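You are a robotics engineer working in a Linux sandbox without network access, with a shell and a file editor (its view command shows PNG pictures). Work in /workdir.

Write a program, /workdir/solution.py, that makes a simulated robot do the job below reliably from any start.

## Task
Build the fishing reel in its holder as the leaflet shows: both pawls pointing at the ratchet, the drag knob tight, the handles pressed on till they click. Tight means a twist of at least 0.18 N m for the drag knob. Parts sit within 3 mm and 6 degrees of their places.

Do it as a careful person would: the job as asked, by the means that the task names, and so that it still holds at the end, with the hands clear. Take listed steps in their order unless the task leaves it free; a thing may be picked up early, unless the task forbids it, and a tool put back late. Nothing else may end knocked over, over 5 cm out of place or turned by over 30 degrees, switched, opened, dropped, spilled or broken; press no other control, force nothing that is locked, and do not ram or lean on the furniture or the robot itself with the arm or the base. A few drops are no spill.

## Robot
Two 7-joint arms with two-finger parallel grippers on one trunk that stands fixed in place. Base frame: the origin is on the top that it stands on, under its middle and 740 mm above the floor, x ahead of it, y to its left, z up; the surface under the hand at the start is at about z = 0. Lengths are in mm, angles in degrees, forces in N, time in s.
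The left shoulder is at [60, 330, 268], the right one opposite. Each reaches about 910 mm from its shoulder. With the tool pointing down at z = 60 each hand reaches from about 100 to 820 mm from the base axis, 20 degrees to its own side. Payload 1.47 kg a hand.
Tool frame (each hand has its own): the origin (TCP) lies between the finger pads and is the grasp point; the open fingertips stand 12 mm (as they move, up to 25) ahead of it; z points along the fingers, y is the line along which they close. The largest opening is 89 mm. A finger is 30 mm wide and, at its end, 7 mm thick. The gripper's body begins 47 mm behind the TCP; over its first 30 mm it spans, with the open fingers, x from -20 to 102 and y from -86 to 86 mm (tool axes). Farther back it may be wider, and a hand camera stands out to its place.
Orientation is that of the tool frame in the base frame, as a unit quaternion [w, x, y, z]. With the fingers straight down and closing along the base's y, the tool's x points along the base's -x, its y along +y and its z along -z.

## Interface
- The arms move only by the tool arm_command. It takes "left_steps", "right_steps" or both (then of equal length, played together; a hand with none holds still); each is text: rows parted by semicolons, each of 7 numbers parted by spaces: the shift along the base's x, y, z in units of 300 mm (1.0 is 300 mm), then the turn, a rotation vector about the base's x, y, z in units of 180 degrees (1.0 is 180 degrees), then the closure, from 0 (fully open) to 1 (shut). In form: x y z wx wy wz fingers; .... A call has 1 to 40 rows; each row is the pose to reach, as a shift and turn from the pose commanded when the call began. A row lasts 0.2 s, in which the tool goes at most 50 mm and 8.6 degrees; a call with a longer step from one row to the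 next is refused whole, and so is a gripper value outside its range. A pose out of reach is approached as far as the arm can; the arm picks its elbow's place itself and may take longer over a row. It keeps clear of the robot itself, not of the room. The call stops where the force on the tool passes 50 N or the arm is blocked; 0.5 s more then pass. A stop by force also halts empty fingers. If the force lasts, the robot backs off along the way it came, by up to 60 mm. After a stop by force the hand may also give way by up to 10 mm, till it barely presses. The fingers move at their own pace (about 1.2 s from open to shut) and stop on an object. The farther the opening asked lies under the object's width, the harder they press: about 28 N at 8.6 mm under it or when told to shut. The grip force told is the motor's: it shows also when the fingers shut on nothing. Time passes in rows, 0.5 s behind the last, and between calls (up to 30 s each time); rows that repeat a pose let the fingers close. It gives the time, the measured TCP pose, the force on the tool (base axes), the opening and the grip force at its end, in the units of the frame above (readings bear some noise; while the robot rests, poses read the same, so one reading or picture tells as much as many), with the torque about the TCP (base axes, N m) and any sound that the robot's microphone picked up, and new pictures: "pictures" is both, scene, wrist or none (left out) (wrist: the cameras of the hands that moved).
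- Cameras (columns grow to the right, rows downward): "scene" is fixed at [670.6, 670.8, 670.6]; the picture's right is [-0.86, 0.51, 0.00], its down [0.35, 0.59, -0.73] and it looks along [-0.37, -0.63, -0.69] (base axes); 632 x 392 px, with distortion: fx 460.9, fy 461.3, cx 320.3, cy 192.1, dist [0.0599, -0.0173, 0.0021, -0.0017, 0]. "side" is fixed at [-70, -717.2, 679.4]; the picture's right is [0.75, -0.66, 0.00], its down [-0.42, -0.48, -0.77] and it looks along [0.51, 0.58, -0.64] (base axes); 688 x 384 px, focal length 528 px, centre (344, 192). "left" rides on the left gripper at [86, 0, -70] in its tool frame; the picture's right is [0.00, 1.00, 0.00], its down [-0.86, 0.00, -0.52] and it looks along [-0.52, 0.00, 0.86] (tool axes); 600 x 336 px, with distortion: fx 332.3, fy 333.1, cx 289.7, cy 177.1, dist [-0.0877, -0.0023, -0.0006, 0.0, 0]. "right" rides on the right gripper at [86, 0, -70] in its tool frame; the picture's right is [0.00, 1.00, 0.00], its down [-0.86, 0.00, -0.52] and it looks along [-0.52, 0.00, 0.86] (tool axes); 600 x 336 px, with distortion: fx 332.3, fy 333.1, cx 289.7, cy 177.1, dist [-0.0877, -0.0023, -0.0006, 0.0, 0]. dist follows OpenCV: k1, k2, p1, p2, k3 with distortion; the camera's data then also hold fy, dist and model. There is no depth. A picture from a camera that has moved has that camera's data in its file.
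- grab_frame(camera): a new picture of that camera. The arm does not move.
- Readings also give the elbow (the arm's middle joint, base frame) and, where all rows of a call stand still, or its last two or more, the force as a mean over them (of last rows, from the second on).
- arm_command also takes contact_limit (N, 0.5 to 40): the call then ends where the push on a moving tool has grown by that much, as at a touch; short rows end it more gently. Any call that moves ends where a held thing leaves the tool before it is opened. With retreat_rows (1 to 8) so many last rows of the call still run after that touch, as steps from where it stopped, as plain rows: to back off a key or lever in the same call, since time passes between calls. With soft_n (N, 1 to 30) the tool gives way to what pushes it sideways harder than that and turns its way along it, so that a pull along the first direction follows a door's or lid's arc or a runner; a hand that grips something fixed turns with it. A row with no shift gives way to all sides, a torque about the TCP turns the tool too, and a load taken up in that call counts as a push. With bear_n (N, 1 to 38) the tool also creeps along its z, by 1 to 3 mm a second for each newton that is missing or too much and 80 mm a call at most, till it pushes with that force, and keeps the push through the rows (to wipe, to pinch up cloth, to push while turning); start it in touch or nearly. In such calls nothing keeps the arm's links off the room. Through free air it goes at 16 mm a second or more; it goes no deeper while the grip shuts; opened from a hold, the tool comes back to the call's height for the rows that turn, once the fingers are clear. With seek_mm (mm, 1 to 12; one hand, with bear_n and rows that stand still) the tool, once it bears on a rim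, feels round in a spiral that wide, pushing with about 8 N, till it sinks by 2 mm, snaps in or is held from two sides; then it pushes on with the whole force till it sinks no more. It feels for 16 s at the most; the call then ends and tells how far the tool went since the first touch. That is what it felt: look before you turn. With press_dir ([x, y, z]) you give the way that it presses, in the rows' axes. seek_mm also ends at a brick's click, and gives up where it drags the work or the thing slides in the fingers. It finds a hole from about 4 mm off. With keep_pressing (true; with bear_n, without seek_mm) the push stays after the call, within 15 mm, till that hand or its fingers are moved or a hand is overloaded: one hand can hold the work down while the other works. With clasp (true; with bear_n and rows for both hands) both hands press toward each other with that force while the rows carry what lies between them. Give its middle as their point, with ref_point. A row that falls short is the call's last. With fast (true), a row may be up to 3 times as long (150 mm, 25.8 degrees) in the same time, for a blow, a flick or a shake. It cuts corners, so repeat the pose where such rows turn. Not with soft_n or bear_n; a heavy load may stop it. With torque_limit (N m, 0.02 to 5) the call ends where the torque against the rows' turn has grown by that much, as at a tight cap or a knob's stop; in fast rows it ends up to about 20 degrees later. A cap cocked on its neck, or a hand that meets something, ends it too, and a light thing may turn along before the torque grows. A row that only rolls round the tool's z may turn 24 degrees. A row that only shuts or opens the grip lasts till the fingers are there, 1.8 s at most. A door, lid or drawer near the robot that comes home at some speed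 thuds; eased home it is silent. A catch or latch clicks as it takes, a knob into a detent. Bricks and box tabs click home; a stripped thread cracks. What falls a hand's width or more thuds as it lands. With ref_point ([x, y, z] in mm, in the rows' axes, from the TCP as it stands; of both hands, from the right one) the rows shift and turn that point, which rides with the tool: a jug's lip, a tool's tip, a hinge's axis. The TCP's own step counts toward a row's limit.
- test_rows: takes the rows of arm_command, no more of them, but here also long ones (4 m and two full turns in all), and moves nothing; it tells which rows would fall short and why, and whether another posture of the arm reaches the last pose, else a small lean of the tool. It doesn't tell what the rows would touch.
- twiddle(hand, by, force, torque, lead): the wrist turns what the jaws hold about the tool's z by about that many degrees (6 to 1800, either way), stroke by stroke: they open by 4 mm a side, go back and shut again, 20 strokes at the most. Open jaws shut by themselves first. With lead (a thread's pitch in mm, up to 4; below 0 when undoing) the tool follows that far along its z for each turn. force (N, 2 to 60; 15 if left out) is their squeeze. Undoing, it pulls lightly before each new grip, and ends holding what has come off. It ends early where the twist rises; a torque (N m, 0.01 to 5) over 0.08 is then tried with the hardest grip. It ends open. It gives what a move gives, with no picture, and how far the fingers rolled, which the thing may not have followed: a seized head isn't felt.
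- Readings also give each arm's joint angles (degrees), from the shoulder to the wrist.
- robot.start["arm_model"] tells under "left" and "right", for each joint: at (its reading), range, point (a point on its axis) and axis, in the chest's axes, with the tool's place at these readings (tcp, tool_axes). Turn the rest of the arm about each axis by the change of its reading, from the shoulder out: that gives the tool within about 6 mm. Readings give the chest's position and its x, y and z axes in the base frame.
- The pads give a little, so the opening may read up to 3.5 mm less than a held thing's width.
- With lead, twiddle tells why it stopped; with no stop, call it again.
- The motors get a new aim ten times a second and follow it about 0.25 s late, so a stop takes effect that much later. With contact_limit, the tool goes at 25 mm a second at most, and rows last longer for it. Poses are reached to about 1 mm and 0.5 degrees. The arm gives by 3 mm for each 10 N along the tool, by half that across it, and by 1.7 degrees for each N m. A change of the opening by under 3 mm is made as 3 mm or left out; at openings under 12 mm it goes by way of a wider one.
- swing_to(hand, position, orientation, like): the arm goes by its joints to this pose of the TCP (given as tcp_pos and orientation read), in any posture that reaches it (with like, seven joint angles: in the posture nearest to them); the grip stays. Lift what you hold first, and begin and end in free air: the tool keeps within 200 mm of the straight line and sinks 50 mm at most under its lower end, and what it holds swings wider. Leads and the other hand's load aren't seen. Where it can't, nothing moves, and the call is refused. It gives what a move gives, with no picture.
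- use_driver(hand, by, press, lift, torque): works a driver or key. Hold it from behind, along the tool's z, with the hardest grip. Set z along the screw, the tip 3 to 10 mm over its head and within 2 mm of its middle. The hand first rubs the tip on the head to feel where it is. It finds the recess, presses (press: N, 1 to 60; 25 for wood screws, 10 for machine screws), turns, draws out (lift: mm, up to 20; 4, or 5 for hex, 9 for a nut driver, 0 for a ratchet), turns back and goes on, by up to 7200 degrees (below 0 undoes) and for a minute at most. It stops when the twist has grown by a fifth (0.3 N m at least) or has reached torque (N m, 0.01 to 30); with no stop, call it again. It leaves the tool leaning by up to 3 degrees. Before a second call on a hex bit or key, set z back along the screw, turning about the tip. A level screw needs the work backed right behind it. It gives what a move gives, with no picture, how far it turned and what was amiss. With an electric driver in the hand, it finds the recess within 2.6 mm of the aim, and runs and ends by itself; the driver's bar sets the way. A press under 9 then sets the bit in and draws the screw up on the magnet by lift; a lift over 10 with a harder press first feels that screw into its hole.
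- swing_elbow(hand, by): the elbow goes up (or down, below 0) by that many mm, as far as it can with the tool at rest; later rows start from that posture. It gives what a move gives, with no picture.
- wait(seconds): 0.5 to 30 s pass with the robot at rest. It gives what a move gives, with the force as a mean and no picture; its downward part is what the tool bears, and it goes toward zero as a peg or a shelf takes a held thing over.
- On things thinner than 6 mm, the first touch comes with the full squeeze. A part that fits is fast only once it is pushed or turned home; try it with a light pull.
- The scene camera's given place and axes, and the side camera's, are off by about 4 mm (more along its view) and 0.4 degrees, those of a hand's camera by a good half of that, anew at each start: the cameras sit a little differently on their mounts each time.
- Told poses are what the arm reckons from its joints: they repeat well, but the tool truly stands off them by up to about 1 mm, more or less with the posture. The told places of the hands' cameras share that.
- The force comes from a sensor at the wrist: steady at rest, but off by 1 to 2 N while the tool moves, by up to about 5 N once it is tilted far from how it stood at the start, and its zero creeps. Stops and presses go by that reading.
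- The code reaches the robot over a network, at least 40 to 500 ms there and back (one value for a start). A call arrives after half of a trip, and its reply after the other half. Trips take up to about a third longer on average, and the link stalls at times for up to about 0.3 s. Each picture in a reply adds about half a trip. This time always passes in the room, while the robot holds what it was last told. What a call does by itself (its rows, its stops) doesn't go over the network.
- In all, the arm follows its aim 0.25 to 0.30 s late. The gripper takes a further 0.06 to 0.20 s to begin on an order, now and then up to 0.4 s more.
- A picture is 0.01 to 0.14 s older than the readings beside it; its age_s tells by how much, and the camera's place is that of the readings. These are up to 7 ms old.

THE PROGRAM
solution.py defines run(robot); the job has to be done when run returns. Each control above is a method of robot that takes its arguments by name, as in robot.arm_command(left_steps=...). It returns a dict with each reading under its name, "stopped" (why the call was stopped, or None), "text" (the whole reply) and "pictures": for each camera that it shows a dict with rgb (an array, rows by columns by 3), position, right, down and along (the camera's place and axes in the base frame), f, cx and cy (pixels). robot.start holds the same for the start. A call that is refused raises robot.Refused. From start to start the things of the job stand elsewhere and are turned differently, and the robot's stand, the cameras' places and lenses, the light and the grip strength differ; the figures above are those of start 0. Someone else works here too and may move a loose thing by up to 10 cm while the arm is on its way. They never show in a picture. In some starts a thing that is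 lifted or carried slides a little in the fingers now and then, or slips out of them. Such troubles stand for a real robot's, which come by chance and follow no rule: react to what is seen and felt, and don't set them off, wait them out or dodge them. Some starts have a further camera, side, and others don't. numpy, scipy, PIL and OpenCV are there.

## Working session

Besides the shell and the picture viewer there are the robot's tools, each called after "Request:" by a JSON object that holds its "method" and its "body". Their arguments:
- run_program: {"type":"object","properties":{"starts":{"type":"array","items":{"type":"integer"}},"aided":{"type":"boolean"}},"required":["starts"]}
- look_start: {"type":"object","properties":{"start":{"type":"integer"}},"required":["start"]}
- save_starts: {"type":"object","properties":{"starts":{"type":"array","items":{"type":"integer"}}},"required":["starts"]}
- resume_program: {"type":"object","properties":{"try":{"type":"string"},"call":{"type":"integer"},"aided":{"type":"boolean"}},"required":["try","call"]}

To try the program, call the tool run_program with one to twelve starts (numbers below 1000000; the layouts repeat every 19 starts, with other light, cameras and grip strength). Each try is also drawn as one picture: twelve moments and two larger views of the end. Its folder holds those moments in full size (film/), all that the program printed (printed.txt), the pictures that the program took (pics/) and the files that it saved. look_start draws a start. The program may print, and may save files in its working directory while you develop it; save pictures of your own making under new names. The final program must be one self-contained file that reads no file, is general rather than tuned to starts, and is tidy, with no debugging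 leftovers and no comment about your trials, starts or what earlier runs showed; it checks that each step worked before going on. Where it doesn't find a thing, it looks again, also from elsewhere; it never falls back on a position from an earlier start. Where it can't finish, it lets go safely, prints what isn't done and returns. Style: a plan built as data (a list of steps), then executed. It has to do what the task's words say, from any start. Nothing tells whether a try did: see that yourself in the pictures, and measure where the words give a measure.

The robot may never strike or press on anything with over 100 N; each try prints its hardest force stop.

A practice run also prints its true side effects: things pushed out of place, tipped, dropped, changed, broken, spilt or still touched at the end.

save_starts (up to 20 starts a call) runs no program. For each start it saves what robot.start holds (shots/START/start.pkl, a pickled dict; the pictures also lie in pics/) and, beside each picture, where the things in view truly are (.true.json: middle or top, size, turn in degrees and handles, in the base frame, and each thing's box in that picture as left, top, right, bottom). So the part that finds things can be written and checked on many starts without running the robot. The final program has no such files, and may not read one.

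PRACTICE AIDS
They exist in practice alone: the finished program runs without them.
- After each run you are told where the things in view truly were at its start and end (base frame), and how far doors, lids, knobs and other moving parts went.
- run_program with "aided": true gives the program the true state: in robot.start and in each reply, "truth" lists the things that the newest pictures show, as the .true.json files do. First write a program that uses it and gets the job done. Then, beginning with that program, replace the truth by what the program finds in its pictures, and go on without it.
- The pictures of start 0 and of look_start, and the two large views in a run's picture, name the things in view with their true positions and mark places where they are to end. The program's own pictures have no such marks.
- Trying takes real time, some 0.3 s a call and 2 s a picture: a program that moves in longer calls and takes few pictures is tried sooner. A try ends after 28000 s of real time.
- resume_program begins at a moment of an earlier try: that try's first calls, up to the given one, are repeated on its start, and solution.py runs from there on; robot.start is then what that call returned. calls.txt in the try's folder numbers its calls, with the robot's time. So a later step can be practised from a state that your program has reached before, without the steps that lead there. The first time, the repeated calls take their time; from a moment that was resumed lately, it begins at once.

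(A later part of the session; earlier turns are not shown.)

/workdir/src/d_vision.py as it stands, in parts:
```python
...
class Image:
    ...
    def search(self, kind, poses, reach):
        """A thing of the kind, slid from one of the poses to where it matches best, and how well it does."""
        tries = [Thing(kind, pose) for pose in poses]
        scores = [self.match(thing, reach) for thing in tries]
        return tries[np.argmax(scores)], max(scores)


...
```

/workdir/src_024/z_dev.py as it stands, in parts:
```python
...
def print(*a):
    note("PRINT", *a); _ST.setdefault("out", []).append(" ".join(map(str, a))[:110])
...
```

```bash
cd /workdir; cat src/e_arm.py; cat src/c_kin.py
```

```text
# ---------------------------------------------------------------- the room and the arms

CARRY = 110     # height at which fingertips and loads pass over all that lies on the table
CAMERA = np.array([86.0, 0.0, -70.0])
SIGHT = np.array([-0.517, 0.0, 0.856])
TRUNK = Kind("trunk", Shape(Turned([(62, 0), (62, 120)]), Prism(rectangle(-200, 25, -28, 28), 120, 700)))
COLUMN = Kind("arm's column", Shape(Turned([(60, 0), (60, 340)])))
FOOT = Kind("column's foot", Shape(Turned([(68, 0), (68, 15)]), bulk=[Turned([(77, 0), (77, 100)])]))
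WALL = Kind("wall", Shape(Prism(rectangle(0, 20, -800, 800), 0, 900)))


class Room:
    """What is known to stand about. Things on the table are glimpsed at first, and loose once seen from close by."""

    def __init__(self):
        self.body = [Thing(TRUNK, np.eye(4))]
        self.furniture = []
        self.glimpsed = []
        self.loose = []
        self.reel = []
        self.expected = []          # the part that should be on the reel now, till a look shows whether it is
        self.chart = None
        self.dropped = {}           # for each kind of which a part has fallen, the places where one did
        self.fallen = None          # a part that has left the hand and was not looked for yet

    @property
    def things(self):
        return self.body + self.furniture + self.glimpsed + self.loose + self.reel + self.expected

    def gap(self, centres, radii, skip=()):
        """The least gap between each set of balls and the things."""
        gaps = [thing.gap(centres) - radii for thing in self.things if thing not in skip]
        return np.min(gaps + [np.where(radii > 10, centres[..., 2] - radii, np.inf)], (0, 2))

    def note_fall(self, part):
        self.dropped.setdefault(part.kind, []).insert(0, part.middle * (1, 1, 0))

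    def floor_under(self, point):
        """The height of the highest level face under a point."""
        faces = [(thing, thing.pose[2, 3] + thing.kind.floor) for thing in self.things if thing.kind.floor]
        return max([z for thing, z in faces if z < point[2] + 5 and thing.gap(np.r_[point[:2], z - 1]) < 0], default=0)

    def ledges(self, spot, step):
        """Points a step apart round a spot: on the table, and on the level faces of what stands there."""
        points = [spot * (1, 1, 0) + (x * step, y * step, 4) for x in range(-2, 3) for y in range(-2, 3)
                  if np.hypot(x, y) * step < 130]
        raised = []
        for point in points:
            under = [thing for thing in self.things
                     if thing.kind.floor and thing.gap(np.r_[point[:2], thing.pose[2, 3]]) < 0.7 * step]
            levels = {20 * round((thing.pose[2, 3] + thing.kind.floor) / 20) for thing in under}
            raised += [point + (0, 0, level) for level in levels if level]
        return points + raised

    def free_spots(self, near, skip):
        """Places on the table with bare top all round, nearest first and well apart."""
        bare = cv2.distanceTransform(self.chart.bare, cv2.DIST_L2, 5)
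        spots = np.array([(x, y, 0.0) for x in range(200, 560, 20) for y in range(-440, 441, 20)])
        column, row = self.chart.project(spots).astype(int).T
        room = np.minimum(bare[row, column] * self.chart.CELL, self.gap(spots[:, None], np.zeros(1), [skip]))
        needed = np.clip(np.sort(room)[-12] - skip.shape.radius, 8, 35) + skip.shape.radius
        chosen = []
        for spot in sorted(spots[room >= needed], key=lambda spot: norm(spot - near)):
            if all(norm(spot - other) > 70 for other in chosen):
                chosen.append(spot)
        return chosen[:6]


class Arm:
    """One arm with its gripper and camera."""

    def __init__(self, robot, side, readings, room):
        self.robot, self.side, self.readings, self.room = robot, side, readings, room
        chest = shift(*readings["chest position"])
        chest[:3, :3] = np.transpose(readings["chest axes"])
        self.chain = Chain(readings["arm_model"][side], chest)
        self.outward = np.sign(self.chain.shoulder[1])
        self.column = Thing(COLUMN, shift(*self.chain.shoulder[:2]))
        self.home = pointing((150, 570 * self.outward, 330), 0)
        self.parked = self.chain.solve(self.home[None], self.chain.seeds(self.home)[:1])[0][0]
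        self.other = None
        self.offset = np.zeros(3)       # from the TCP as it reads to where the camera's told place puts it
        self.aim = self.tool
        self.opening = FULL_WIDTH
        self.camera = inv(self.tool) @ camera_pose(readings["pictures"][side])
        self.mount = np.eye(4)
        self.load = None
        self.in_hand = None
        self.taken_as = None            # the load as it lay when it was picked up
        self.least_width = 0.0          # an opening under this means that the load is gone
        self.refused = []               # postures that it could not get to
        self.passed = []
        self.random = np.random.default_rng(0)
        self.snapped = False
        room.body += [self.column, Thing(FOOT, self.column.pose)]

    def read(self, name):
        return np.array(self.readings[f"{self.side}_{name}"], float)

    @property
    def tool(self):
        T = shift(*self.read("tcp_pos") + self.offset)
        T[:3, :3] = Rotation.from_quat(np.roll(self.read("orientation"), -1)).as_matrix()
        return T

    def look(self):
        """A picture, taken once the arm has come to rest."""
        self.take_reply(self.robot.wait(seconds=0.5))
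        picture = self.robot.grab_frame(camera=self.side)["pictures"][self.side]
        view = View(picture, self.camera, self.mount, float(self.read("width")))
        change = 0.7 * (view.tool - self.tool)[:3, 3]
        self.offset += change
        self.aim = shift(*change) @ self.aim
        if self.load:
            self.load.pose = view.tool @ self.in_hand
        return view

    def take_reply(self, reply):
        """Notes the readings and returns why the call was stopped, if it was."""
        self.readings.update(reply)
        self.snapped |= "snap" in reply.get("heard", "")
        if reply["stopped"]:
            self.aim = self.tool
        if self.load:
            self.load.pose = self.tool @ self.in_hand
            if self.read("width") < self.least_width:
                self.room.fallen, self.load = self.load, None
                raise Trouble(f"the {self.room.fallen.kind.name} slipped out of the fingers")
        return reply["stopped"]

    def rows(self, way, spin, count, **options):
        """Shifts and turns the tool evenly, in so many rows; returns why it was stopped, if it was."""
        calls = int(np.ceil(count / 40))
        count = int(np.ceil(count / calls))
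        step = np.r_[way, spin] / calls
        text = "; ".join(" ".join(f"{value:.6f}" for value in (*step * (i + 1) / count / np.repeat([300, 180], 3),
                                                                 1 - self.opening / FULL_WIDTH)) for i in range(count))
        for _ in range(calls):
            reply = self.robot.arm_command(**{f"{self.side}_steps": text}, **options)
            self.aim = shift(*self.aim[:3, 3] + step[:3]) @ turn(*step[3:]) @ shift(*-self.aim[:3, 3]) @ self.aim
            if self.take_reply(reply):
                return reply["stopped"]
        return None

    def slide(self, pose, pace=15, **options):
        """Goes straight to a pose close by, at most pace mm a row; returns why it was stopped, if it was."""
        way, spin = pose[:3, 3] - self.aim[:3, 3], rotvec(pose @ inv(self.aim))
        return self.rows(way, spin, np.ceil(max(norm(way) / pace, norm(spin) / 6, 1)), **options)

    def grip(self, opening):
        self.opening = min(opening, FULL_WIDTH)
        self.rows(np.zeros(3), np.zeros(3), 1)

    def headroom(self, tool):
        """How far the tool has to rise from a pose till fingertips and load are at carrying height."""
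        points = [(x, 0, 25) for x in (-15, 15)]
        if self.load:
            points = np.vstack([points, apply(self.in_hand, self.load.shape.cloud)])
        return max(CARRY - apply(tool, points)[:, 2].min(), 0)

    def rise(self):
        """Goes straight up to carrying height."""
        if self.headroom(self.aim) > 3:
            self.slide(shift(z=self.headroom(self.aim)) @ self.aim)
            if self.headroom(self.tool) > 6:
                self.aim = self.tool
            if self.headroom(self.tool) > 40:
                raise NoWay("the hand was held back")

    def gap(self, joints, width, load=(), skip=()):
        """The least gap round the arm for each posture, less the berth that it gives the other arm and the columns."""
        centres, radii = self.chain.balls(joints, width, load)
        others, sizes = self.other.chain.balls(self.other.parked[None], FULL_WIDTH)
        between = norm(centres[:, :, None] - others[:, :15], axis=3) - radii[:, None] - sizes[:15]
        own = self.column.gap(self.chain.balls(joints, FULL_WIDTH)[0]) - sizes
        return np.min([self.room.gap(centres[:, 5:], radii[5:], skip), between.min((1, 2)) - 90,
                       (self.other.column.gap(centres) - radii).min(1) - 60,
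                       own[:, 12:15].min(1) - 42, own[:, 15:].min(1) - 6,
                       self.room.gap(centres[:, :5], radii[:5], [self.column])], 0)

    def postures(self, tools, width, skip=()):
        """For each tool pose, the posture at carrying height over it, and a cost: inf if the way down is not clear."""
        seeds = [self.chain.seeds(tool) for tool in tools]
        owner = np.repeat(np.arange(len(tools)), list(map(len, seeds)))
        goals, joints = np.array(tools)[owner], np.vstack(seeds)
        rises = np.array([self.headroom(tool) for tool in tools])[owner]
        gaps = np.full(len(goals), 100.0)
        for _ in range(3):
            alive = np.flatnonzero(gaps > 0)
            if len(alive):
                joints[alive], reached = self.chain.solve(goals[alive], joints[alive])
                gaps[alive] = np.minimum(gaps[alive], np.where(reached, self.gap(joints[alive], width, skip=skip), -1))
                goals[:, 2, 3] += rises / 2
        costs = oddness(joints)
        costs = np.where((gaps > 0) & (costs < 170) & (np.abs(joints[:, 6]) < 165),
                         costs + 1500 / (np.abs(gaps) + 10), np.inf)
        for posture in self.refused:
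            costs[np.abs(joints - posture).max(1) < 25] = np.inf
        best = np.lexsort((costs, owner))[np.searchsorted(owner, np.arange(len(tools)))]
        return joints[best], costs[best]

    def route(self, goal):
        """Postures on a short, clear way to the goal: some of those passed before, or of many strewn about."""
        start = self.read("joint angles")
        load = np.zeros((0, 4))
        if self.load:
            load = np.insert(apply(self.in_hand, self.load.shape.cloud[::4]), 3, 4, axis=1)

        def gaps(joints):
            centres, radii = self.chain.balls(joints, self.opening, load)
            return np.minimum(self.gap(joints, self.opening, load), (centres[..., 2] - radii).min(1) - 70)

        at_ends = gaps(np.array([start, goal])).min()
        for needed, spread, count in ((15, 1, 80), (8, 1.5, 150), (3, 2, 250)):
            stops = start + np.clip(self.random.uniform(-0.2, 1.2, (6 * count, 1)), 0, 1) * (goal - start)
            scatter = spread * np.array((30, 20, 15, 15, 25, 20, 20))
            stops += self.random.normal((0, -15, 0, -8, 0, 0, 0), scatter, stops.shape)
            stops = np.clip(stops, self.chain.low + 15, np.minimum(self.chain.high - 15, 155))
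            stops = np.vstack([start, goal, *self.passed[-8:], stops[gaps(stops) > 20 + 1.5 * needed][:count]])
            path = shortest_path(stops, lambda a, b: gaps(np.linspace(a, b, 30)).min() > min(needed, at_ends - 2))
            if path:
                return stops[path]
        note("no way", self.side, start, goal, at_ends)
        raise NoWay("there is no clear way for the arm")

    def swing(self, joints, pose=None, splits=4):
        """Goes by the joints to a posture: in two halves if the tool would swing wide or the robot finds no way."""
        start = self.read("joint angles")
        tools = self.chain.forward(np.linspace(start, joints, 9))[0]
        track = tools[:, :3, 3]
        wide = (norm(track - np.linspace(track[0], track[-1], 9), axis=1).max() > 170
                or track[:, 2].min() < track[[0, -1], 2].min() - 35)
        pose = tools[-1] if pose is None else pose
        reply = None
        if not (wide and splits):
            quaternion = np.roll(Rotation.from_matrix(pose[:3, :3]).as_quat(), 1)
            try:
                reply = self.robot.swing_to(hand=self.side, position=(pose[:3, 3] - self.offset).tolist(),
                                            orientation=quaternion.tolist(), like=joints.tolist())
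            except self.robot.Refused as refusal:
                note("refused", self.side, start, joints, refusal)
                if not splits:
                    raise NoWay(f"the arm cannot go there: {refusal}") from refusal
        if reply is None:
            self.swing((start + joints) / 2, None, splits - 1)
            self.swing(joints, pose, splits - 1)
            return
        self.aim = pose.copy()
        self.passed.append(start)
        if self.take_reply(reply):
            raise NoWay(f"the arm was stopped on its way: {reply['stopped']}")
        note("went", self.side, joints.round(), (self.read("joint angles") - joints).round())

    def go(self, tool, joints=None):
        """Goes to a tool pose, or to carrying height over it, with the other arm out of the way."""
        if tool is not self.home:
            self.other.park()
        pose = shift(z=self.headroom(tool)) @ tool
        if joints is None:
            (joints,), (cost,) = self.postures([pose], self.opening)
            if cost == np.inf:
                self.refused.clear()
                raise NoWay("a pose is out of the arm's reach")
        self.rise()
        try:
            for stop in self.route(joints)[:-1]:
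                self.swing(stop)
            self.swing(joints, pose)
        except NoWay:
            self.refused.append(joints)
            raise

    @property
    def idle(self):
        return norm(self.aim[:3, 3] - self.home[:3, 3]) < 20

    def park(self):
        if not self.idle:
            self.go(self.home, self.parked)


def eyeing(point, distance, head, lean):
    """The tool's pose from which its camera has a point at that distance, a little above the picture's middle."""
    tool = pointing((0, 0, 0), head, lean)
    return shift(*point - apply(tool, CAMERA + distance * (SIGHT + (0.1, 0, 0.06)))) @ tool


# ---------------------------------------------------------------- the robot's body

FULL_WIDTH = 88.9
WRIST = np.array([0, 0, -247])


def fingertip(width):
    """How far the fingertips stand ahead of the TCP at an opening."""
    return np.sqrt(55 ** 2 - (width / 2 - 9) ** 2) - 29.7


def hand_balls(width):
    """Balls (x, y, z, radius in the tool frame) that cover a hand."""
    tip, half = fingertip(width), width / 2
    balls = [(-45, 0, -90, 18), (-45, 0, -112, 18), (94, 0, -83, 24), (62, 0, -112, 18)]
    for side in (-1, 1):
        balls += [(x, side * (half + 4), tip - up, 4) for x in (-11.5, -4, 4, 11.5) for up in (4, 11)]
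        balls += [(x, side * (half + 7), tip - up, 7.5) for x in (-8, 8) for up in (22, 35, 48)]
        balls += [(0, side * (half + 16), -38, 13), (0, side * (half + 28), -58, 16),
                  (0, side * 14, -85, 38), (0, side * 10, -115, 38)]
    return np.array(balls, float)


class Chain:
    """The kinematics of one arm. All methods take stacks of postures."""

    def __init__(self, model, chest):
        self.at = np.array(model["at"], float)
        self.low, self.high = np.array(model["range"], float).T
        self.points = apply(chest, model["point"])
        self.axes = np.array(model["axis"]) @ chest[:3, :3].T
        self.axes /= norm(self.axes, axis=1, keepdims=True)
        self.twists = np.zeros((7, 4, 4))
        self.twists[:, :3, :3] = np.cross(np.eye(3), self.axes[:, None])
        self.twists[:, :3, 3] = np.cross(self.points, self.axes)
        self.tool = chest @ shift(*model["tcp"])
        self.tool[:3, :3] = chest[:3, :3] @ np.transpose(model["tool_axes"])
        self.shoulder = self.points[0]
        self.sense = np.sign(self.axes[0, 2])

    def azimuth(self, point):
        return np.degrees(np.arctan2(point[1] - self.shoulder[1], point[0] - self.shoulder[0]))

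    def forward(self, joints):
        """The tool's poses, and a point and the axis of each joint."""
        angles = np.radians(joints - self.at)[..., None, None]
        links = np.eye(4) + np.sin(angles) * self.twists + (1 - np.cos(angles)) * (self.twists @ self.twists)
        for i in range(1, 7):
            links[:, i] = links[:, i - 1] @ links[:, i]
        turns = links[..., :3, :3]
        points = (turns @ self.points[..., None])[..., 0] + links[..., :3, 3]
        return links[:, 6] @ self.tool, points, (turns @ self.axes[..., None])[..., 0]

    def solve(self, goals, seeds, margin=4):
        """Postures near the seeds that reach the goals, and which of them do."""
        joints = np.clip(seeds, self.low + margin, self.high - margin)
        for left in range(24, 0, -1):
            tools, points, axes = self.forward(joints)
            askew = np.degrees(np.cross(tools[:, :3, :3], goals[:, :3, :3], axis=1).sum(2)) / 2
            error = np.c_[goals[:, :3, 3] - tools[:, :3, 3], 3 * askew]
            J = np.concatenate([np.radians(np.cross(axes, tools[:, None, :3, 3] - points)), 3 * axes], 2)
            pull = 0.3 * (seeds - joints) * (left > 8)
            free = np.ones_like(joints)
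            for _ in range(2):
                K = J * free[..., None]
                rest = error - np.einsum("nij,ni->nj", K, pull)
                gain = np.linalg.solve(K.transpose(0, 2, 1) @ K + 0.05 * np.eye(6), rest[..., None])
                step = free * pull + (K @ gain)[..., 0]
                free = 1.0 - (((joints <= self.low + margin) & (step < 0))
                              | ((joints >= self.high - margin) & (step > 0)))
            step *= 25 / np.maximum(np.abs(step).max(1, keepdims=True), 25)
            joints = np.clip(joints + step, self.low + margin, self.high - margin)
        return joints, norm((goals - tools)[:, :3] * (100, 100, 100, 1), axis=(1, 2)) < 1.5

    def seeds(self, goal):
        """Postures to solve from: the arm in one upright plane and, near the shoulder, the wrist turned over."""
        azimuth = self.azimuth(apply(goal, WRIST))
        swivel, roll = self.sense * azimuth, -self.sense * wrap(heading_of(goal) - azimuth)
        seeds = [(swivel, 0, 0, 130, 0, 50, roll)]
        if norm(goal[:2, 3] - self.shoulder[:2]) < 260:
            seeds += [(swivel + 20 * side, 0, -15 * side, 140, 170 * side, -40, wrap(roll + 180)) for side in (-1, 1)]
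        return np.array(seeds)

    def balls(self, joints, width, load=()):
        """Balls that cover the upper arm, forearm, wrist, hand and its load: centres and radii."""
        tools, points, axes = self.forward(joints)
        elbow, wrist = points[:, 3], points[:, 4]
        forearm = wrist + axes[:, 4] * np.sum((elbow - wrist) * axes[:, 4], 1, keepdims=True)
        neck = tools[:, :3, 3] + tools[:, :3, :3] @ WRIST
        centres = [points[:, 0] + t * (elbow - points[:, 0]) for t in np.linspace(0.2, 1, 5)]
        centres += [forearm + t * (wrist - forearm) for t in np.linspace(0, 1, 7)]
        centres += [neck + d * tools[:, :3, 2] for d in (0, 40, 80)]
        hand = np.vstack([hand_balls(width), np.reshape(load, (-1, 4))])
        in_room = hand[:, :3] @ tools[:, :3, :3].transpose(0, 2, 1) + tools[:, None, :3, 3]
        return np.concatenate([np.stack(centres, 1), in_room], 1), np.r_[[56] * 5, [48] * 7, [44] * 3, hand[:, 3]]


def shortest_path(stops, clear):
    """The numbers of the stops on a short path from the first to the second, with clear stretches only; or None."""
    lengths, tested = norm(stops[:, None] - stops, axis=2) + 60, set()
    while len(tested) < 4 * len(stops):
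        distance, onward = dijkstra(lengths, indices=1, return_predecessors=True)
        if distance[0] == np.inf:
            break
        path = [0]
        while path[-1] != 1:
            path.append(onward[path[-1]])
        new = set(zip(path, path[1:])) - tested
        if not new:
            return path[1:]
        tested |= new
        for a, b in new:
            if not clear(stops[a], stops[b]):
                lengths[a, b] = lengths[b, a] = np.inf
    return None


def oddness(joints):
    """How far postures are from the plain one or from that with the wrist turned over, and how near to end stops."""
    _, _, upper, elbow, fore, _, roll = np.abs(joints).T
    return upper + np.minimum(fore, 200 - fore) + 2 * np.maximum(roll - 120, 0) + 6 * np.maximum(elbow - 163, 0)
```

```bash
cd /workdir; cat src/a_base.py; cat src/b_shapes.py; cat src/z_dev.py; cat dev/build.sh dev/ev.sh
```

```text
"""Builds the fishing reel in its holder, as the leaflet shows.

Units are mm, degrees, N and N m. Poses are 4 x 4 matrices in the base frame.
The job is the list PLAN at the end of this file; run() works through it.
"""
from copy import copy
from dataclasses import dataclass

import cv2
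import numpy as np
from scipy.ndimage import gaussian_filter1d
from scipy.sparse.csgraph import dijkstra
from scipy.spatial.transform import Rotation

inv = np.linalg.inv
norm = np.linalg.norm


class Trouble(Exception):
    """Something did not go as it should; the step at hand may be tried again."""


class NoWay(Trouble):
    """An arm cannot get to where it was to go."""


# ---------------------------------------------------------------- poses

def shift(x=0.0, y=0.0, z=0.0):
    T = np.eye(4)
    T[:3, 3] = x, y, z
    return T


def turn(x=0.0, y=0.0, z=0.0):
    """The turn by a rotation vector."""
    T = np.eye(4)
    T[:3, :3] = Rotation.from_rotvec([x, y, z], degrees=True).as_matrix()
    return T


def flat(x, y, z=0.0, yaw=0.0):
    return shift(x, y, z) @ turn(z=yaw)


def nudge(step):
    """The pose for three shifts followed by a rotation vector."""
    return shift(*step[:3]) @ turn(*step[3:])


def pointing(point, head, lean=0.0):
    """The tool at a point, fingers down, with its camera toward the heading.

    A positive lean tips the wrist over to the camera's side.
    """
    return flat(*point, head) @ turn(y=lean) @ turn(x=180)


def apply(T, points):
    return np.asarray(points, float) @ T[:3, :3].T + T[:3, 3]


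def rotvec(T):
    return Rotation.from_matrix(T[..., :3, :3]).as_rotvec(degrees=True)


def yaw_of(T):
    return np.degrees(np.arctan2(T[1, 0], T[0, 0]))


def heading_of(tool):
    return np.degrees(np.arctan2(tool[0, 1], -tool[1, 1]))


def tilt_of(T):
    return np.degrees(np.arccos(np.clip(T[2, 2], -1, 1)))


def unit(vectors):
    return vectors / (norm(vectors, axis=-1, keepdims=True) + 1e-9)


def wrap(angle, period=360):
    return (angle + period / 2) % period - period / 2


def polar(radius, angle):
    angle = np.radians(angle)
    return np.stack([radius * np.cos(angle), radius * np.sin(angle)], -1)


# ---------------------------------------------------------------- shapes

def circle(x, y, radius, z):
    """Points along a level circle and the tangents there."""
    count = int(np.clip(4 * radius, 12, 96))
    angles = (np.arange(count) + 0.5) * 360 / count
    return (np.c_[polar(radius, angles) + (x, y), np.full(count, z)],
            np.c_[polar(1, angles + 90), np.zeros(count)])


def segment(start, end):
    """Points along a straight edge and the tangents there."""
    span = np.subtract(end, start)
    count = int(np.clip(norm(span) / 1.5, 1, 24))
    steps = (np.arange(count)[:, None] + 0.5) / count
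    return start + steps * span, np.tile(span / norm(span), (count, 1))


def rectangle(x0, x1, y0, y1):
    return [(x0, y0), (x1, y0), (x1, y1), (x0, y1)]


class Turned:
    """A solid of revolution about an upright axis; its profile is (radius, height) from the bottom up."""

    def __init__(self, profile, at=(0, 0), bore=0.0, smooth=()):
        self.radii, self.heights = np.array(profile, float).T
        self.at, self.bore = np.array(at, float), bore
        self.low, self.high = self.heights[0], self.heights[-1]
        self.rings = [circle(*at, *point) for i, point in enumerate(profile) if i not in smooth]
        if bore:
            self.rings += [circle(*at, bore, self.low), circle(*at, bore, self.high)]

    def edges(self, eye):
        """The rims, and the flanks as they stand out for an eye at that place."""
        edges = list(self.rings)
        away = eye[:2] - self.at
        toward = np.degrees(np.arctan2(away[1], away[0]))
        for r0, r1, z0, z1 in zip(self.radii, self.radii[1:], self.heights, self.heights[1:]):
            if z1 - z0 >= 2:
                cosine = (r0 + (r1 - r0) / (z1 - z0) * (eye[2] - z0)) / max(norm(away), 1e-6)
                if abs(cosine) < 1:
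                    for angle in toward + np.array([-1, 1]) * np.degrees(np.arccos(cosine)):
                        edges.append(segment(np.r_[self.at + polar(r0, angle), z0],
                                             np.r_[self.at + polar(r1, angle), z1]))
        return edges

    def holds(self, points):
        """Which points lie inside, by a little."""
        out = np.hypot(points[:, 0] - self.at[0], points[:, 1] - self.at[1])
        z = points[:, 2]
        return ((z > self.low + 0.2) & (z < self.high - 0.2) & (out > (self.bore + 0.25 if self.bore else -1))
                & (out < np.interp(z, self.heights, self.radii) - 0.25))

    def gap(self, points):
        out = norm(points[..., :2] - self.at, axis=-1)
        out = np.maximum(out - self.radii.max(), self.bore - out)
        return box_gap(out, np.maximum(points[..., 2] - self.high, self.low - points[..., 2]))

    def slabs(self):
        """Clouds of points whose convex hulls make up the solid."""
        rings = [np.c_[self.at + polar(r, np.arange(0, 360, 15)), np.full(24, z)]
                 for r, z in zip(self.radii, self.heights)]
        return [np.vstack(pair) for pair in zip(rings, rings[1:])]


class Prism:
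    """An upright prism over any outline."""

    def __init__(self, outline, low, high):
        self.outline, self.low, self.high = np.array(outline, float), low, high
        self.corner = self.outline.min(0)
        self.size = self.outline.max(0) - self.corner
        self.sides = list(zip(self.outline, np.roll(self.outline, -1, 0)))
        self.rims = [segment(np.r_[a, z], np.r_[b, z]) for a, b in self.sides for z in (low, high)]
        plan = np.zeros((np.ceil(self.size * 8).astype(int) + 1)[::-1], np.uint8)
        cv2.fillPoly(plan, [np.round((self.outline - self.corner) * 8).astype(np.int32)], 1)
        self.plan = cv2.erode(plan, np.ones((5, 5)), borderValue=0) > 0

    def edges(self, eye):
        return self.rims

    def holds(self, points):
        cells = (points[:, :2] - self.corner) * 8
        inside = ((points[:, 2] > self.low + 0.2) & (points[:, 2] < self.high - 0.2)
                  & (cells > 0).all(1) & (cells < self.size * 8).all(1))
        column, row = np.round(cells[inside]).astype(int).T
        inside[inside] = self.plan[row, column]
        return inside

    def gap(self, points):
        out = np.abs(points[..., :2] - self.corner - self.size / 2) - self.size / 2
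        return box_gap(box_gap(out[..., 0], out[..., 1]),
                       np.maximum(points[..., 2] - self.high, self.low - points[..., 2]))

    def slabs(self):
        return [np.array([(*point, z) for point in self.outline for z in (self.low, self.high)])]


def box_gap(a, b):
    return np.hypot(np.maximum(a, 0), np.maximum(b, 0)) + np.minimum(np.maximum(a, b), 0)


class Shape:
    """Solids, circles (x, y, radius, z) that are marked on them, and plainer solids to keep clear of."""

    def __init__(self, *solids, marks=(), bulk=()):
        self.solids = solids
        self.bulk = bulk or solids
        self.marks = [circle(*mark) for mark in marks]
        self.slabs = [slab for solid in solids for slab in solid.slabs()]
        self.cloud = np.vstack(self.slabs)
        self.height = self.cloud[:, 2].max()
        self.radius = norm(self.cloud[:, :2], axis=1).max()
        self.middle = np.array([0, 0, self.height / 2])

    def edges(self, eye):
        edges = self.marks + [edge for solid in self.solids for edge in solid.edges(eye)]
        return np.vstack([edge[0] for edge in edges]), np.vstack([edge[1] for edge in edges])

    def holds(self, points):
        inside = (points[:, 2] < self.height) & (np.abs(points[:, :2]).max(1) < self.radius) & (points[:, 2] > 0)
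        near = points[inside]
        inside[inside] = np.any([solid.holds(near) for solid in self.solids], 0)
        return inside

    def gap(self, points):
        return np.min([solid.gap(points) for solid in self.bulk], 0)

    def resting(self, pose):
        """The pose, shifted till the shape touches the table with its middle over the origin."""
        return shift(*-apply(pose, self.middle)[:2], -apply(pose, self.cloud)[:, 2].min()) @ pose


def star(radii, lobes):
    return polar(np.tile(radii, lobes), np.linspace(0, 360, lobes * len(radii), endpoint=False))


def arc(inner, outer):
    """The outline of the holder's ring, which is open toward -x."""
    angles = np.linspace(-169, 169, 17)
    return np.vstack([polar(outer, angles), polar(inner, angles[::-1])])


@dataclass(frozen=True)
class Lie:
    """A way in which a part comes to rest other than upright, and how it is turned on from there."""
    tilt: float
    width: float                        # between the fingers
    reach: float                        # the height on its axis up to which the fingertips reach
    then: float                         # the tilt at which it is let go
    spin: float = 0.0                   # its turn about its own axis
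    head: float = 0.0                   # the hand's heading from that axis, to take it from above


@dataclass(frozen=True, eq=False)
class Kind:
    """A sort of thing: how it looks, how it is gripped when it stands upright, and how else it can lie."""
    name: str
    shape: Shape
    period: float = 0                   # it looks the same after this turn; 0 if it is round
    tone: str = ""                      # yellow, dark or pale
    floor: float = 0.0                  # the height of a level face that a part can fall on
    width: float = 0.0                  # between the fingers
    tips: float = 0.7                   # the fingertips' height over its bottom
    sink: float = 0.0                   # by so much they go on down from there, unless they touch something
    heads: range = range(0, 360, 15)    # the hand's headings on it
    round_from: float = 0.0             # the height from which any heading would do
    lies: tuple = ()

    def yaws(self, step):
        """Turns about its axis at which it looks different."""
        return np.arange(0, self.period, min(step, self.period / 3)) if self.period else [0]

    def rests(self, upset):
        """Its poses at rest over the origin: a list of turns for upright and, if it may be upset, for each lie."""
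        for tilt, spin in [(0, 0)] + [(lie.tilt, lie.spin) for lie in self.lies if upset]:
            pose = self.shape.resting(turn(y=tilt) @ turn(z=spin))
            yaws = range(0, 360, 15) if tilt % 180 else self.yaws(min(15, 400 / self.shape.radius))
            yield [turn(z=yaw) @ pose for yaw in yaws]


HOLDER = Kind("holder", Shape(
    Prism(rectangle(-94.35, 79.3, -84.35, 84.35), 0, 15),
    Prism(arc(59.6, 66.8), 16, 24), Prism(arc(56.55, 60.6), 16, 20),
    marks=[(x, y, 4.3, 17.1) for x in (-81.75, 66.7) for y in (-71.75, 71.75)],
    bulk=[Prism(rectangle(-95, 80, -85, 85), 0, 17), Turned([(67, 16), (67, 24)], bore=55.5)]),
    period=360, floor=15)
LEAFLET = Kind("leaflet", Shape(
    *[Prism(rectangle(z / 2 - 96.5, 96.5, -210, 210), z, z + 33) for z in range(0, 264, 33)]), period=360)
BOARD = Kind("peg board", Shape(
    Prism(rectangle(-65, 65, -28, 28), 0, 10),
    *[Turned([(3.5, 10), (3.5, 24)], (x, 0)) for x in (-35, 35)]), period=180, floor=10)
STRANGER = Kind("thing not yet known", Shape(Turned([(20, 0), (20, 32)])))

FRAME = Kind("frame", Shape(
    Turned([(54.8, 0), (54.8, 15.8)], bore=51.4), Turned([(51.4, 0), (51.4, 4)]),
    Turned([(4.95, 4), (4.95, 62), (4.15, 62.5), (4.15, 71), (3.1, 72.8)], smooth=(2, 3)),
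    *[Turned([(2.45, 4), (2.45, 16.2), (1.5, 17.7)], (x, 0), smooth=(1,)) for x in (-32.4, 32.4)],
    Prism(rectangle(-8, 8, -75.3, -55), 4, 14.6), Prism(rectangle(-31.2, 31.2, -79.5, -75.3), 9.2, 27)),
    period=360, floor=4, width=10, tips=35)
RATCHET = Kind("ratchet", Shape(
    Prism(star([14.2, 16.4], 22), 0, 6.5), Turned([(11, 6.5), (11, 13)], bore=5.3),
    bulk=[Turned([(16, 0), (16, 6.5)]), Turned([(11, 6.5), (11, 13)])]),
    period=360 / 22, tone="yellow", width=22, tips=7.5, lies=(Lie(90, 32, 0, 25), Lie(180, 32, 7, 89)))
PAWL = Kind("pawl", Shape(
    Turned([(6.9, 0), (6.9, 12)], bore=2.75), Prism([(5, -4.7), (14.8, -0.9), (14.8, 0.9), (5, 4.7)], 0, 6)),
    period=360, tone="pale", width=14, tips=3, heads=range(0, 360, 180), round_from=7,
    lies=(Lie(90, 13, 7.6, 25, spin=66, head=90), Lie(90, 13, 7.6, 25, spin=-66, head=90), Lie(180, 14, 8, 110)))
CORK = Kind("cork washer", Shape(Turned([(17.85, 0), (17.85, 5)], bore=5.4)), tone="yellow", width=36, sink=1.6)
SPOOL = Kind("spool", Shape(
    Turned([(51, 0), (51, 3)]), Turned([(36, 3), (36, 22)]), Turned([(51, 22), (51, 25)]),
    Turned([(12, 25), (12, 35)], bore=5.4),
    *[Turned([(2.9, 25), (2.9, 35), (1.9, 37)], (x, 0), smooth=(1,)) for x in (-40, 40)],
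    marks=[(*polar(29, angle), 6.3, 25) for angle in range(30, 360, 60)]),
    period=180, floor=25, width=24, tips=26.5)
BRASS = Kind("brass washer", Shape(Turned([(12.87, 0), (12.87, 4)], bore=5.4)), tone="yellow", width=26, sink=2)
KNOB = Kind("drag knob", Shape(
    Turned([(11, 0), (11, 4)], bore=4.2), Prism(star([13.3, 15.2, 16.0, 15.2], 8), 4, 16), marks=[(0, 0, 4.2, 16)]),
    period=45, tone="dark", width=31, tips=5, heads=range(0, 360, 45), lies=(Lie(90, 31, 5, 25), Lie(180, 31, 12, 100)))
HANDLE = Kind("handle", Shape(
    Turned([(7.4, 0), (7.5, 14), (8.5, 22), (6, 26)], smooth=(1,)), marks=[(0, 0, 3, 0)]),
    tone="pale", width=17, tips=10, lies=(Lie(88, 17, 15, 0),))

SMALL = (RATCHET, PAWL, CORK, BRASS, KNOB, HANDLE)
ALIKE = {STRANGER: SMALL, FRAME: (FRAME, SPOOL), SPOOL: (FRAME, SPOOL), BOARD: (BOARD,)}     # what a glimpse may be
PEGS = [shift(x, 0, 20) for x in (-35, 35)]


@dataclass(eq=False)
class Thing:
    """One thing of a kind, at a pose."""
    kind: Kind
    pose: np.ndarray

    @property
    def shape(self):
        return self.kind.shape

    @property
    def middle(self):
        return apply(self.pose, self.shape.middle)

    @property
    def bottom(self):
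        return apply(self.pose, self.shape.cloud)[:, 2].min()

    @property
    def lie(self):
        """How it lies, or None if it stands upright."""
        return next((lie for lie in self.kind.lies if abs(lie.tilt - tilt_of(self.pose)) < 45), None)

    @property
    def lean(self):
        """By how much it is tilted more than it would be on something level."""
        return tilt_of(self.pose) - (self.lie.tilt if self.lie else 0)

    @property
    def at_rest(self):
        """Its pose over the origin, if it lay the same way on the table."""
        axis = np.cross(self.pose[:3, 2], (0, 0, 1))
        return self.shape.resting(turn(*self.lean * unit(axis)) @ self.pose)

    @property
    def width(self):
        return (self.lie or self.kind).width

    def level(self, floor):
        """Takes out a lean that is too slight to be real, and a slight height over or under a floor."""
        if abs(self.lean) < 4:
            self.pose = shift(*self.middle - apply(self.at_rest, self.shape.middle)) @ self.at_rest
        if self.bottom < floor + 3:
            self.pose = shift(z=floor - self.bottom) @ self.pose

    def gap(self, points):
        return self.shape.gap(apply(inv(self.pose), points))




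import pickle, time, traceback, builtins
np.set_printoptions(suppress=True, precision=2, linewidth=250)
_LOG = open("log.txt", "w"); _SH = []; _ST = {}
def _f(a):
    if isinstance(a, Thing): return a.kind.name + _f(a.pose)
    if isinstance(a, np.ndarray) and a.shape == (4, 4): return "[%.2f %.2f %.2f y%.1f t%.1f]" % (*a[:3, 3], yaw_of(a), tilt_of(a))
    if isinstance(a, (float, np.floating)): return "%.2f" % a
    if isinstance(a, (list, tuple)): return "[" + " ".join(map(_f, a)) + "]"
    return str(a)
def note(*a):
    _LOG.write("%6.1f #%d c%d " % (_ST["r"]["clock"], len(_SH) - 1, _ST["n"]) + " ".join(map(_f, a)) + "\n"); _LOG.flush()
def ranking(tries, scores):
    out = {}; tries = list(tries)
    for t, s in sorted(zip(tries, scores), key=lambda p: -p[1]):
        out.setdefault((t.kind.name, t.lie, abs(t.lean) > 3, int(np.sign(t.pose[:2, 2] @ tries[int(np.argmax(scores))].pose[:2, 2]))), (t, s))
    return list(out.values())[:4]
def print(*a):
    note("PRINT", *a); _ST.setdefault("out", []).append(" ".join(map(str, a))[:110])
_look, _take, _init = Arm.look, Arm.take_reply, Bench.__init__
_View = View.__init__
def _view2(self, picture, *a):
    _ST["pic"] = picture; _View(self, picture, *a)
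View.__init__ = _view2
def _look2(self):
    v = _look(self); _ST["n"] += 1; r = self.readings; s = self.side
    _SH.append(dict(side=s, pic=_ST["pic"], camera=self.camera, p=r[s + "_tcp_pos"], q=r[s + "_orientation"], w=r[s + "_width"], J=r[s + "_joint angles"], mount=self.mount, clock=r["clock"],
                    load=self.load and (self.load.kind.name, self.load.pose), things=[(t.kind.name, t.pose) for t in self.room.things], reel=[(t.kind.name, t.pose) for t in self.room.reel]))
    return v
def _take2(self, reply):
    _ST["n"] += 1; _ST["r"] = reply
    extra = {k: v for k, v in reply.items() if not k.startswith(("left", "right", "chest", "stopped", "head")) and k not in ("text", "clock", "pictures", "truth", "stopped")}
    if extra or (reply["stopped"] and "as was asked" not in reply["stopped"] and "amount asked" not in reply["stopped"]): note("reply", self.side, reply["stopped"], extra, reply[self.side + "_tcp_pos"])
    return _take(self, reply)
Arm.look, Arm.take_reply = _look2, _take2
_run = run
def run(robot):
    _ST.update(r=robot.start, n=0)
    try: _run(robot)
    except Exception:
        note(traceback.format_exc()); print(traceback.format_exc()[-105:])
    finally:
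        pickle.dump(_SH, open("shots.pkl", "wb")); builtins.print("\n".join(_ST.get("out", [])[-5:]))
#!/bin/bash
cd /workdir
if [ "$1" = final ]; then cat src/[a-y]_*.py | grep -v '^ *note(' > solution.py; else cat src/[a-z]_*.py > solution.py; fi
if [ "$1" = stress ]; then cat dev/stress.py >> solution.py; echo "$2" >> solution.py; fi
python3 -m py_compile solution.py && wc -l solution.py
#!/bin/bash
# short event list of runs
for r in "$@"; do echo "== $r"; grep -E "DROP|PRINT|tracked|Traceback" runs/$r/log.txt | sed -E 's/^ *([0-9]+)\.[0-9] (#[0-9]+) c[0-9]+ /\2 /; s/PRINT (put the|press|check)[a-z ]*: the /! /; s/\.[0-9]{2}([] ])/\1/g; s/\.[0-9]([] ])/\1/g; s/ +/ /g; s/(DROP [a-z ]*\[[^]]*\]).*/\1/; s/ washer//g; s/drag //g; s/ out of the fingers//' | grep -v "slipped" | cut -c1-70 | awk '{k=$0; sub(/^#[0-9]+ /,"",k); if(k!=p) printf "%s; ", $0; p=k} END{print ""}'; done
```

```bash
cd /workdir; ls runs | head -50; ls runs/027* | head -30; python3 - <<'E'
import glob,re,collections
import numpy as np
d=collections.defaultdict(list); L=collections.defaultdict(list)
for f in sorted(glob.glob('runs/02[0-7]*/**/log.txt',recursive=True)+glob.glob('runs/02[0-7]*/log.txt')):
    for l in open(f):
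        m=re.search(r' check ([a-z ]+)\[[^\]]*\] ([0-9.]+)',l)
        if m: d[m[1]].append((float(m[2]),f))
        m=re.search(r' load ([a-z ]+)\[[^\]]*\] ([0-9.]+) ([0-9.]+)',l)
        if m: L[m[1]].append((max(float(m[2]),float(m[3])),f,l.split()[1]))
for k,v in d.items():
    v=sorted(set(v)); s=[a for a,_ in v]
    print(k,len(s),[a for a in s if a<0.7][:60], np.percentile(s,[25,50]))
print()
for k,v in L.items():
    v=sorted(set(v)); print(k,len(v),[(a,f.split('/')[1],n) for a,f,n in v[:7]])
E
```

```text
002_start9
003_start0
004_start0
005_start0
006_start4
007_start3
008_start0
009_start0
010_start0
011_start0
011_start1
011_start10
011_start11
011_start14
011_start15
011_start18
011_start2
011_start4
011_start5
011_start8
011_start9
012_start0
012_start19
012_start38
013_start0
013_start1
013_start4
014_start0
014_start1
014_start4
014_start5
015_start4
016_start0
016_start10
016_start13
016_start14
016_start15
016_start4
016_start8
016_start9
017_start0
018_start17
019_start8
020_start0
020_start10
020_start12
020_start15
020_start16
020_start18
020_start3
runs/027_start66:
calls.txt
film
film.png
log.txt
pics
printed.txt
shots.pkl
solution.py

runs/027_start76:
calls.txt
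film
film.png
log.txt
pics
printed.txt
shots.pkl
solution.py

runs/027_start77:
calls.txt
film
film.png
log.txt
pics
printed.txt
shots.pkl
solution.py

frame 66 [0.14, 0.14, 0.15, 0.16, 0.16, 0.16, 0.17, 0.18, 0.18, 0.18, 0.18, 0.2, 0.22, 0.69] [0.7125 0.78  ]
ratchet 61 [0.05, 0.06, 0.06, 0.07, 0.07, 0.08, 0.09, 0.1, 0.1, 0.11, 0.47, 0.49, 0.49, 0.5, 0.5, 0.5, 0.51, 0.51, 0.52, 0.53, 0.54, 0.54, 0.54, 0.55, 0.55, 0.55, 0.56, 0.57, 0.57, 0.57, 0.57, 0.58, 0.58, 0.58, 0.58, 0.58, 0.58, 0.58, 0.59, 0.59, 0.6, 0.6, 0.6, 0.6, 0.61, 0.61, 0.61, 0.61, 0.61, 0.62, 0.62, 0.62, 0.63, 0.64, 0.65, 0.65, 0.65, 0.65, 0.65, 0.66] [0.5  0.57]
pawl 165 [0.0, 0.01, 0.03, 0.05, 0.05, 0.07, 0.07, 0.07, 0.07, 0.08, 0.08, 0.08, 0.08, 0.08, 0.08, 0.09, 0.09, 0.09, 0.1, 0.1, 0.1, 0.1, 0.1, 0.1, 0.11, 0.11, 0.12, 0.12, 0.13, 0.13, 0.13, 0.14, 0.16, 0.16, 0.17, 0.17, 0.17, 0.19, 0.27, 0.69] [0.7  0.77]
cork washer 50 [0.21, 0.22, 0.23, 0.26, 0.27, 0.28, 0.29, 0.34] [0.88 0.89]
spool 46 [0.19, 0.21] [0.86 0.89]
brass washer 50 [0.26, 0.3, 0.31, 0.31, 0.31, 0.34, 0.35, 0.36, 0.37, 0.41, 0.43, 0.66] [0.73 0.77]
drag knob 41 [0.18, 0.22, 0.23, 0.63, 0.67, 0.67, 0.68, 0.69, 0.69] [0.7  0.75]
handle 85 [0.07, 0.07, 0.07, 0.08, 0.08, 0.09, 0.09, 0.09, 0.1, 0.1, 0.1, 0.1, 0.1, 0.1, 0.11, 0.11, 0.12, 0.12, 0.12, 0.14, 0.14, 0.66, 0.66, 0.66, 0.68] [0.66 0.74]

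frame 191 [(0.14, '020_start9', '#28'), (0.52, '020_start16', '#26'), (0.53, '020_start16', '#24'), (0.53, '020_start16', '#25'), (0.53, '020_start16', '#27'), (0.58, '025_start66', '#25'), (0.59, '020_start16', '#23')]
ratchet 197 [(0.29, '027_start82', '#48'), (0.3, '024_start56', '#130'), (0.34, '024_start58', '#74'), (0.38, '024_start56', '#76'), (0.38, '024_start56', '#96'), (0.4, '024_start56', '#131'), (0.41, '027_start82', '#49')]
pawl 433 [(0.0, '020_start12', '#45'), (0.0, '020_start15', '#39'), (0.0, '022_start24', '#40'), (0.0, '022_start24', '#46'), (0.0, '022_start29', '#46'), (0.0, '022_start32', '#41'), (0.0, '022_start33', '#55')]
cork washer 136 [(0.47, '027_start66', '#94'), (0.64, '027_start78', '#86'), (0.67, '022_start29', '#58'), (0.67, '024_start63', '#97'), (0.68, '024_start63', '#95'), (0.68, '025_start71', '#76'), (0.69, '025_start75', '#58')]
spool 135 [(0.72, '022_start28', '#132'), (0.72, '025_start70', '#79'), (0.73, '025_start68', '#60'), (0.74, '020_start0', '#78'), (0.74, '022_start28', '#133'), (0.74, '022_start37', '#60'), (0.74, '025_start65', '#59')]
brass washer 132 [(0.75, '020_start7', '#81'), (0.76, '025_start66', '#103'), (0.76, '027_start66', '#127'), (0.77, '024_start58', '#169'), (0.78, '020_start0', '#85'), (0.78, '025_start72', '#92'), (0.78, '027_start66', '#128')]
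drag knob 136 [(0.41, '027_start76', '#129'), (0.42, '027_start76', '#130'), (0.47, '027_start76', '#135'), (0.47, '027_start76', '#136'), (0.61, '027_start82', '#152'), (0.72, '025_start70', '#91'), (0.73, '027_start82', '#153')]
handle 476 [(0.32, '022_start37', '#137'), (0.46, '027_start76', '#150'), (0.49, '027_start76', '#149'), (0.5, '025_start70', '#108'), (0.51, '025_start74', '#93'), (0.52, '025_start68', '#86'), (0.53, '027_start76', '#154')]
```

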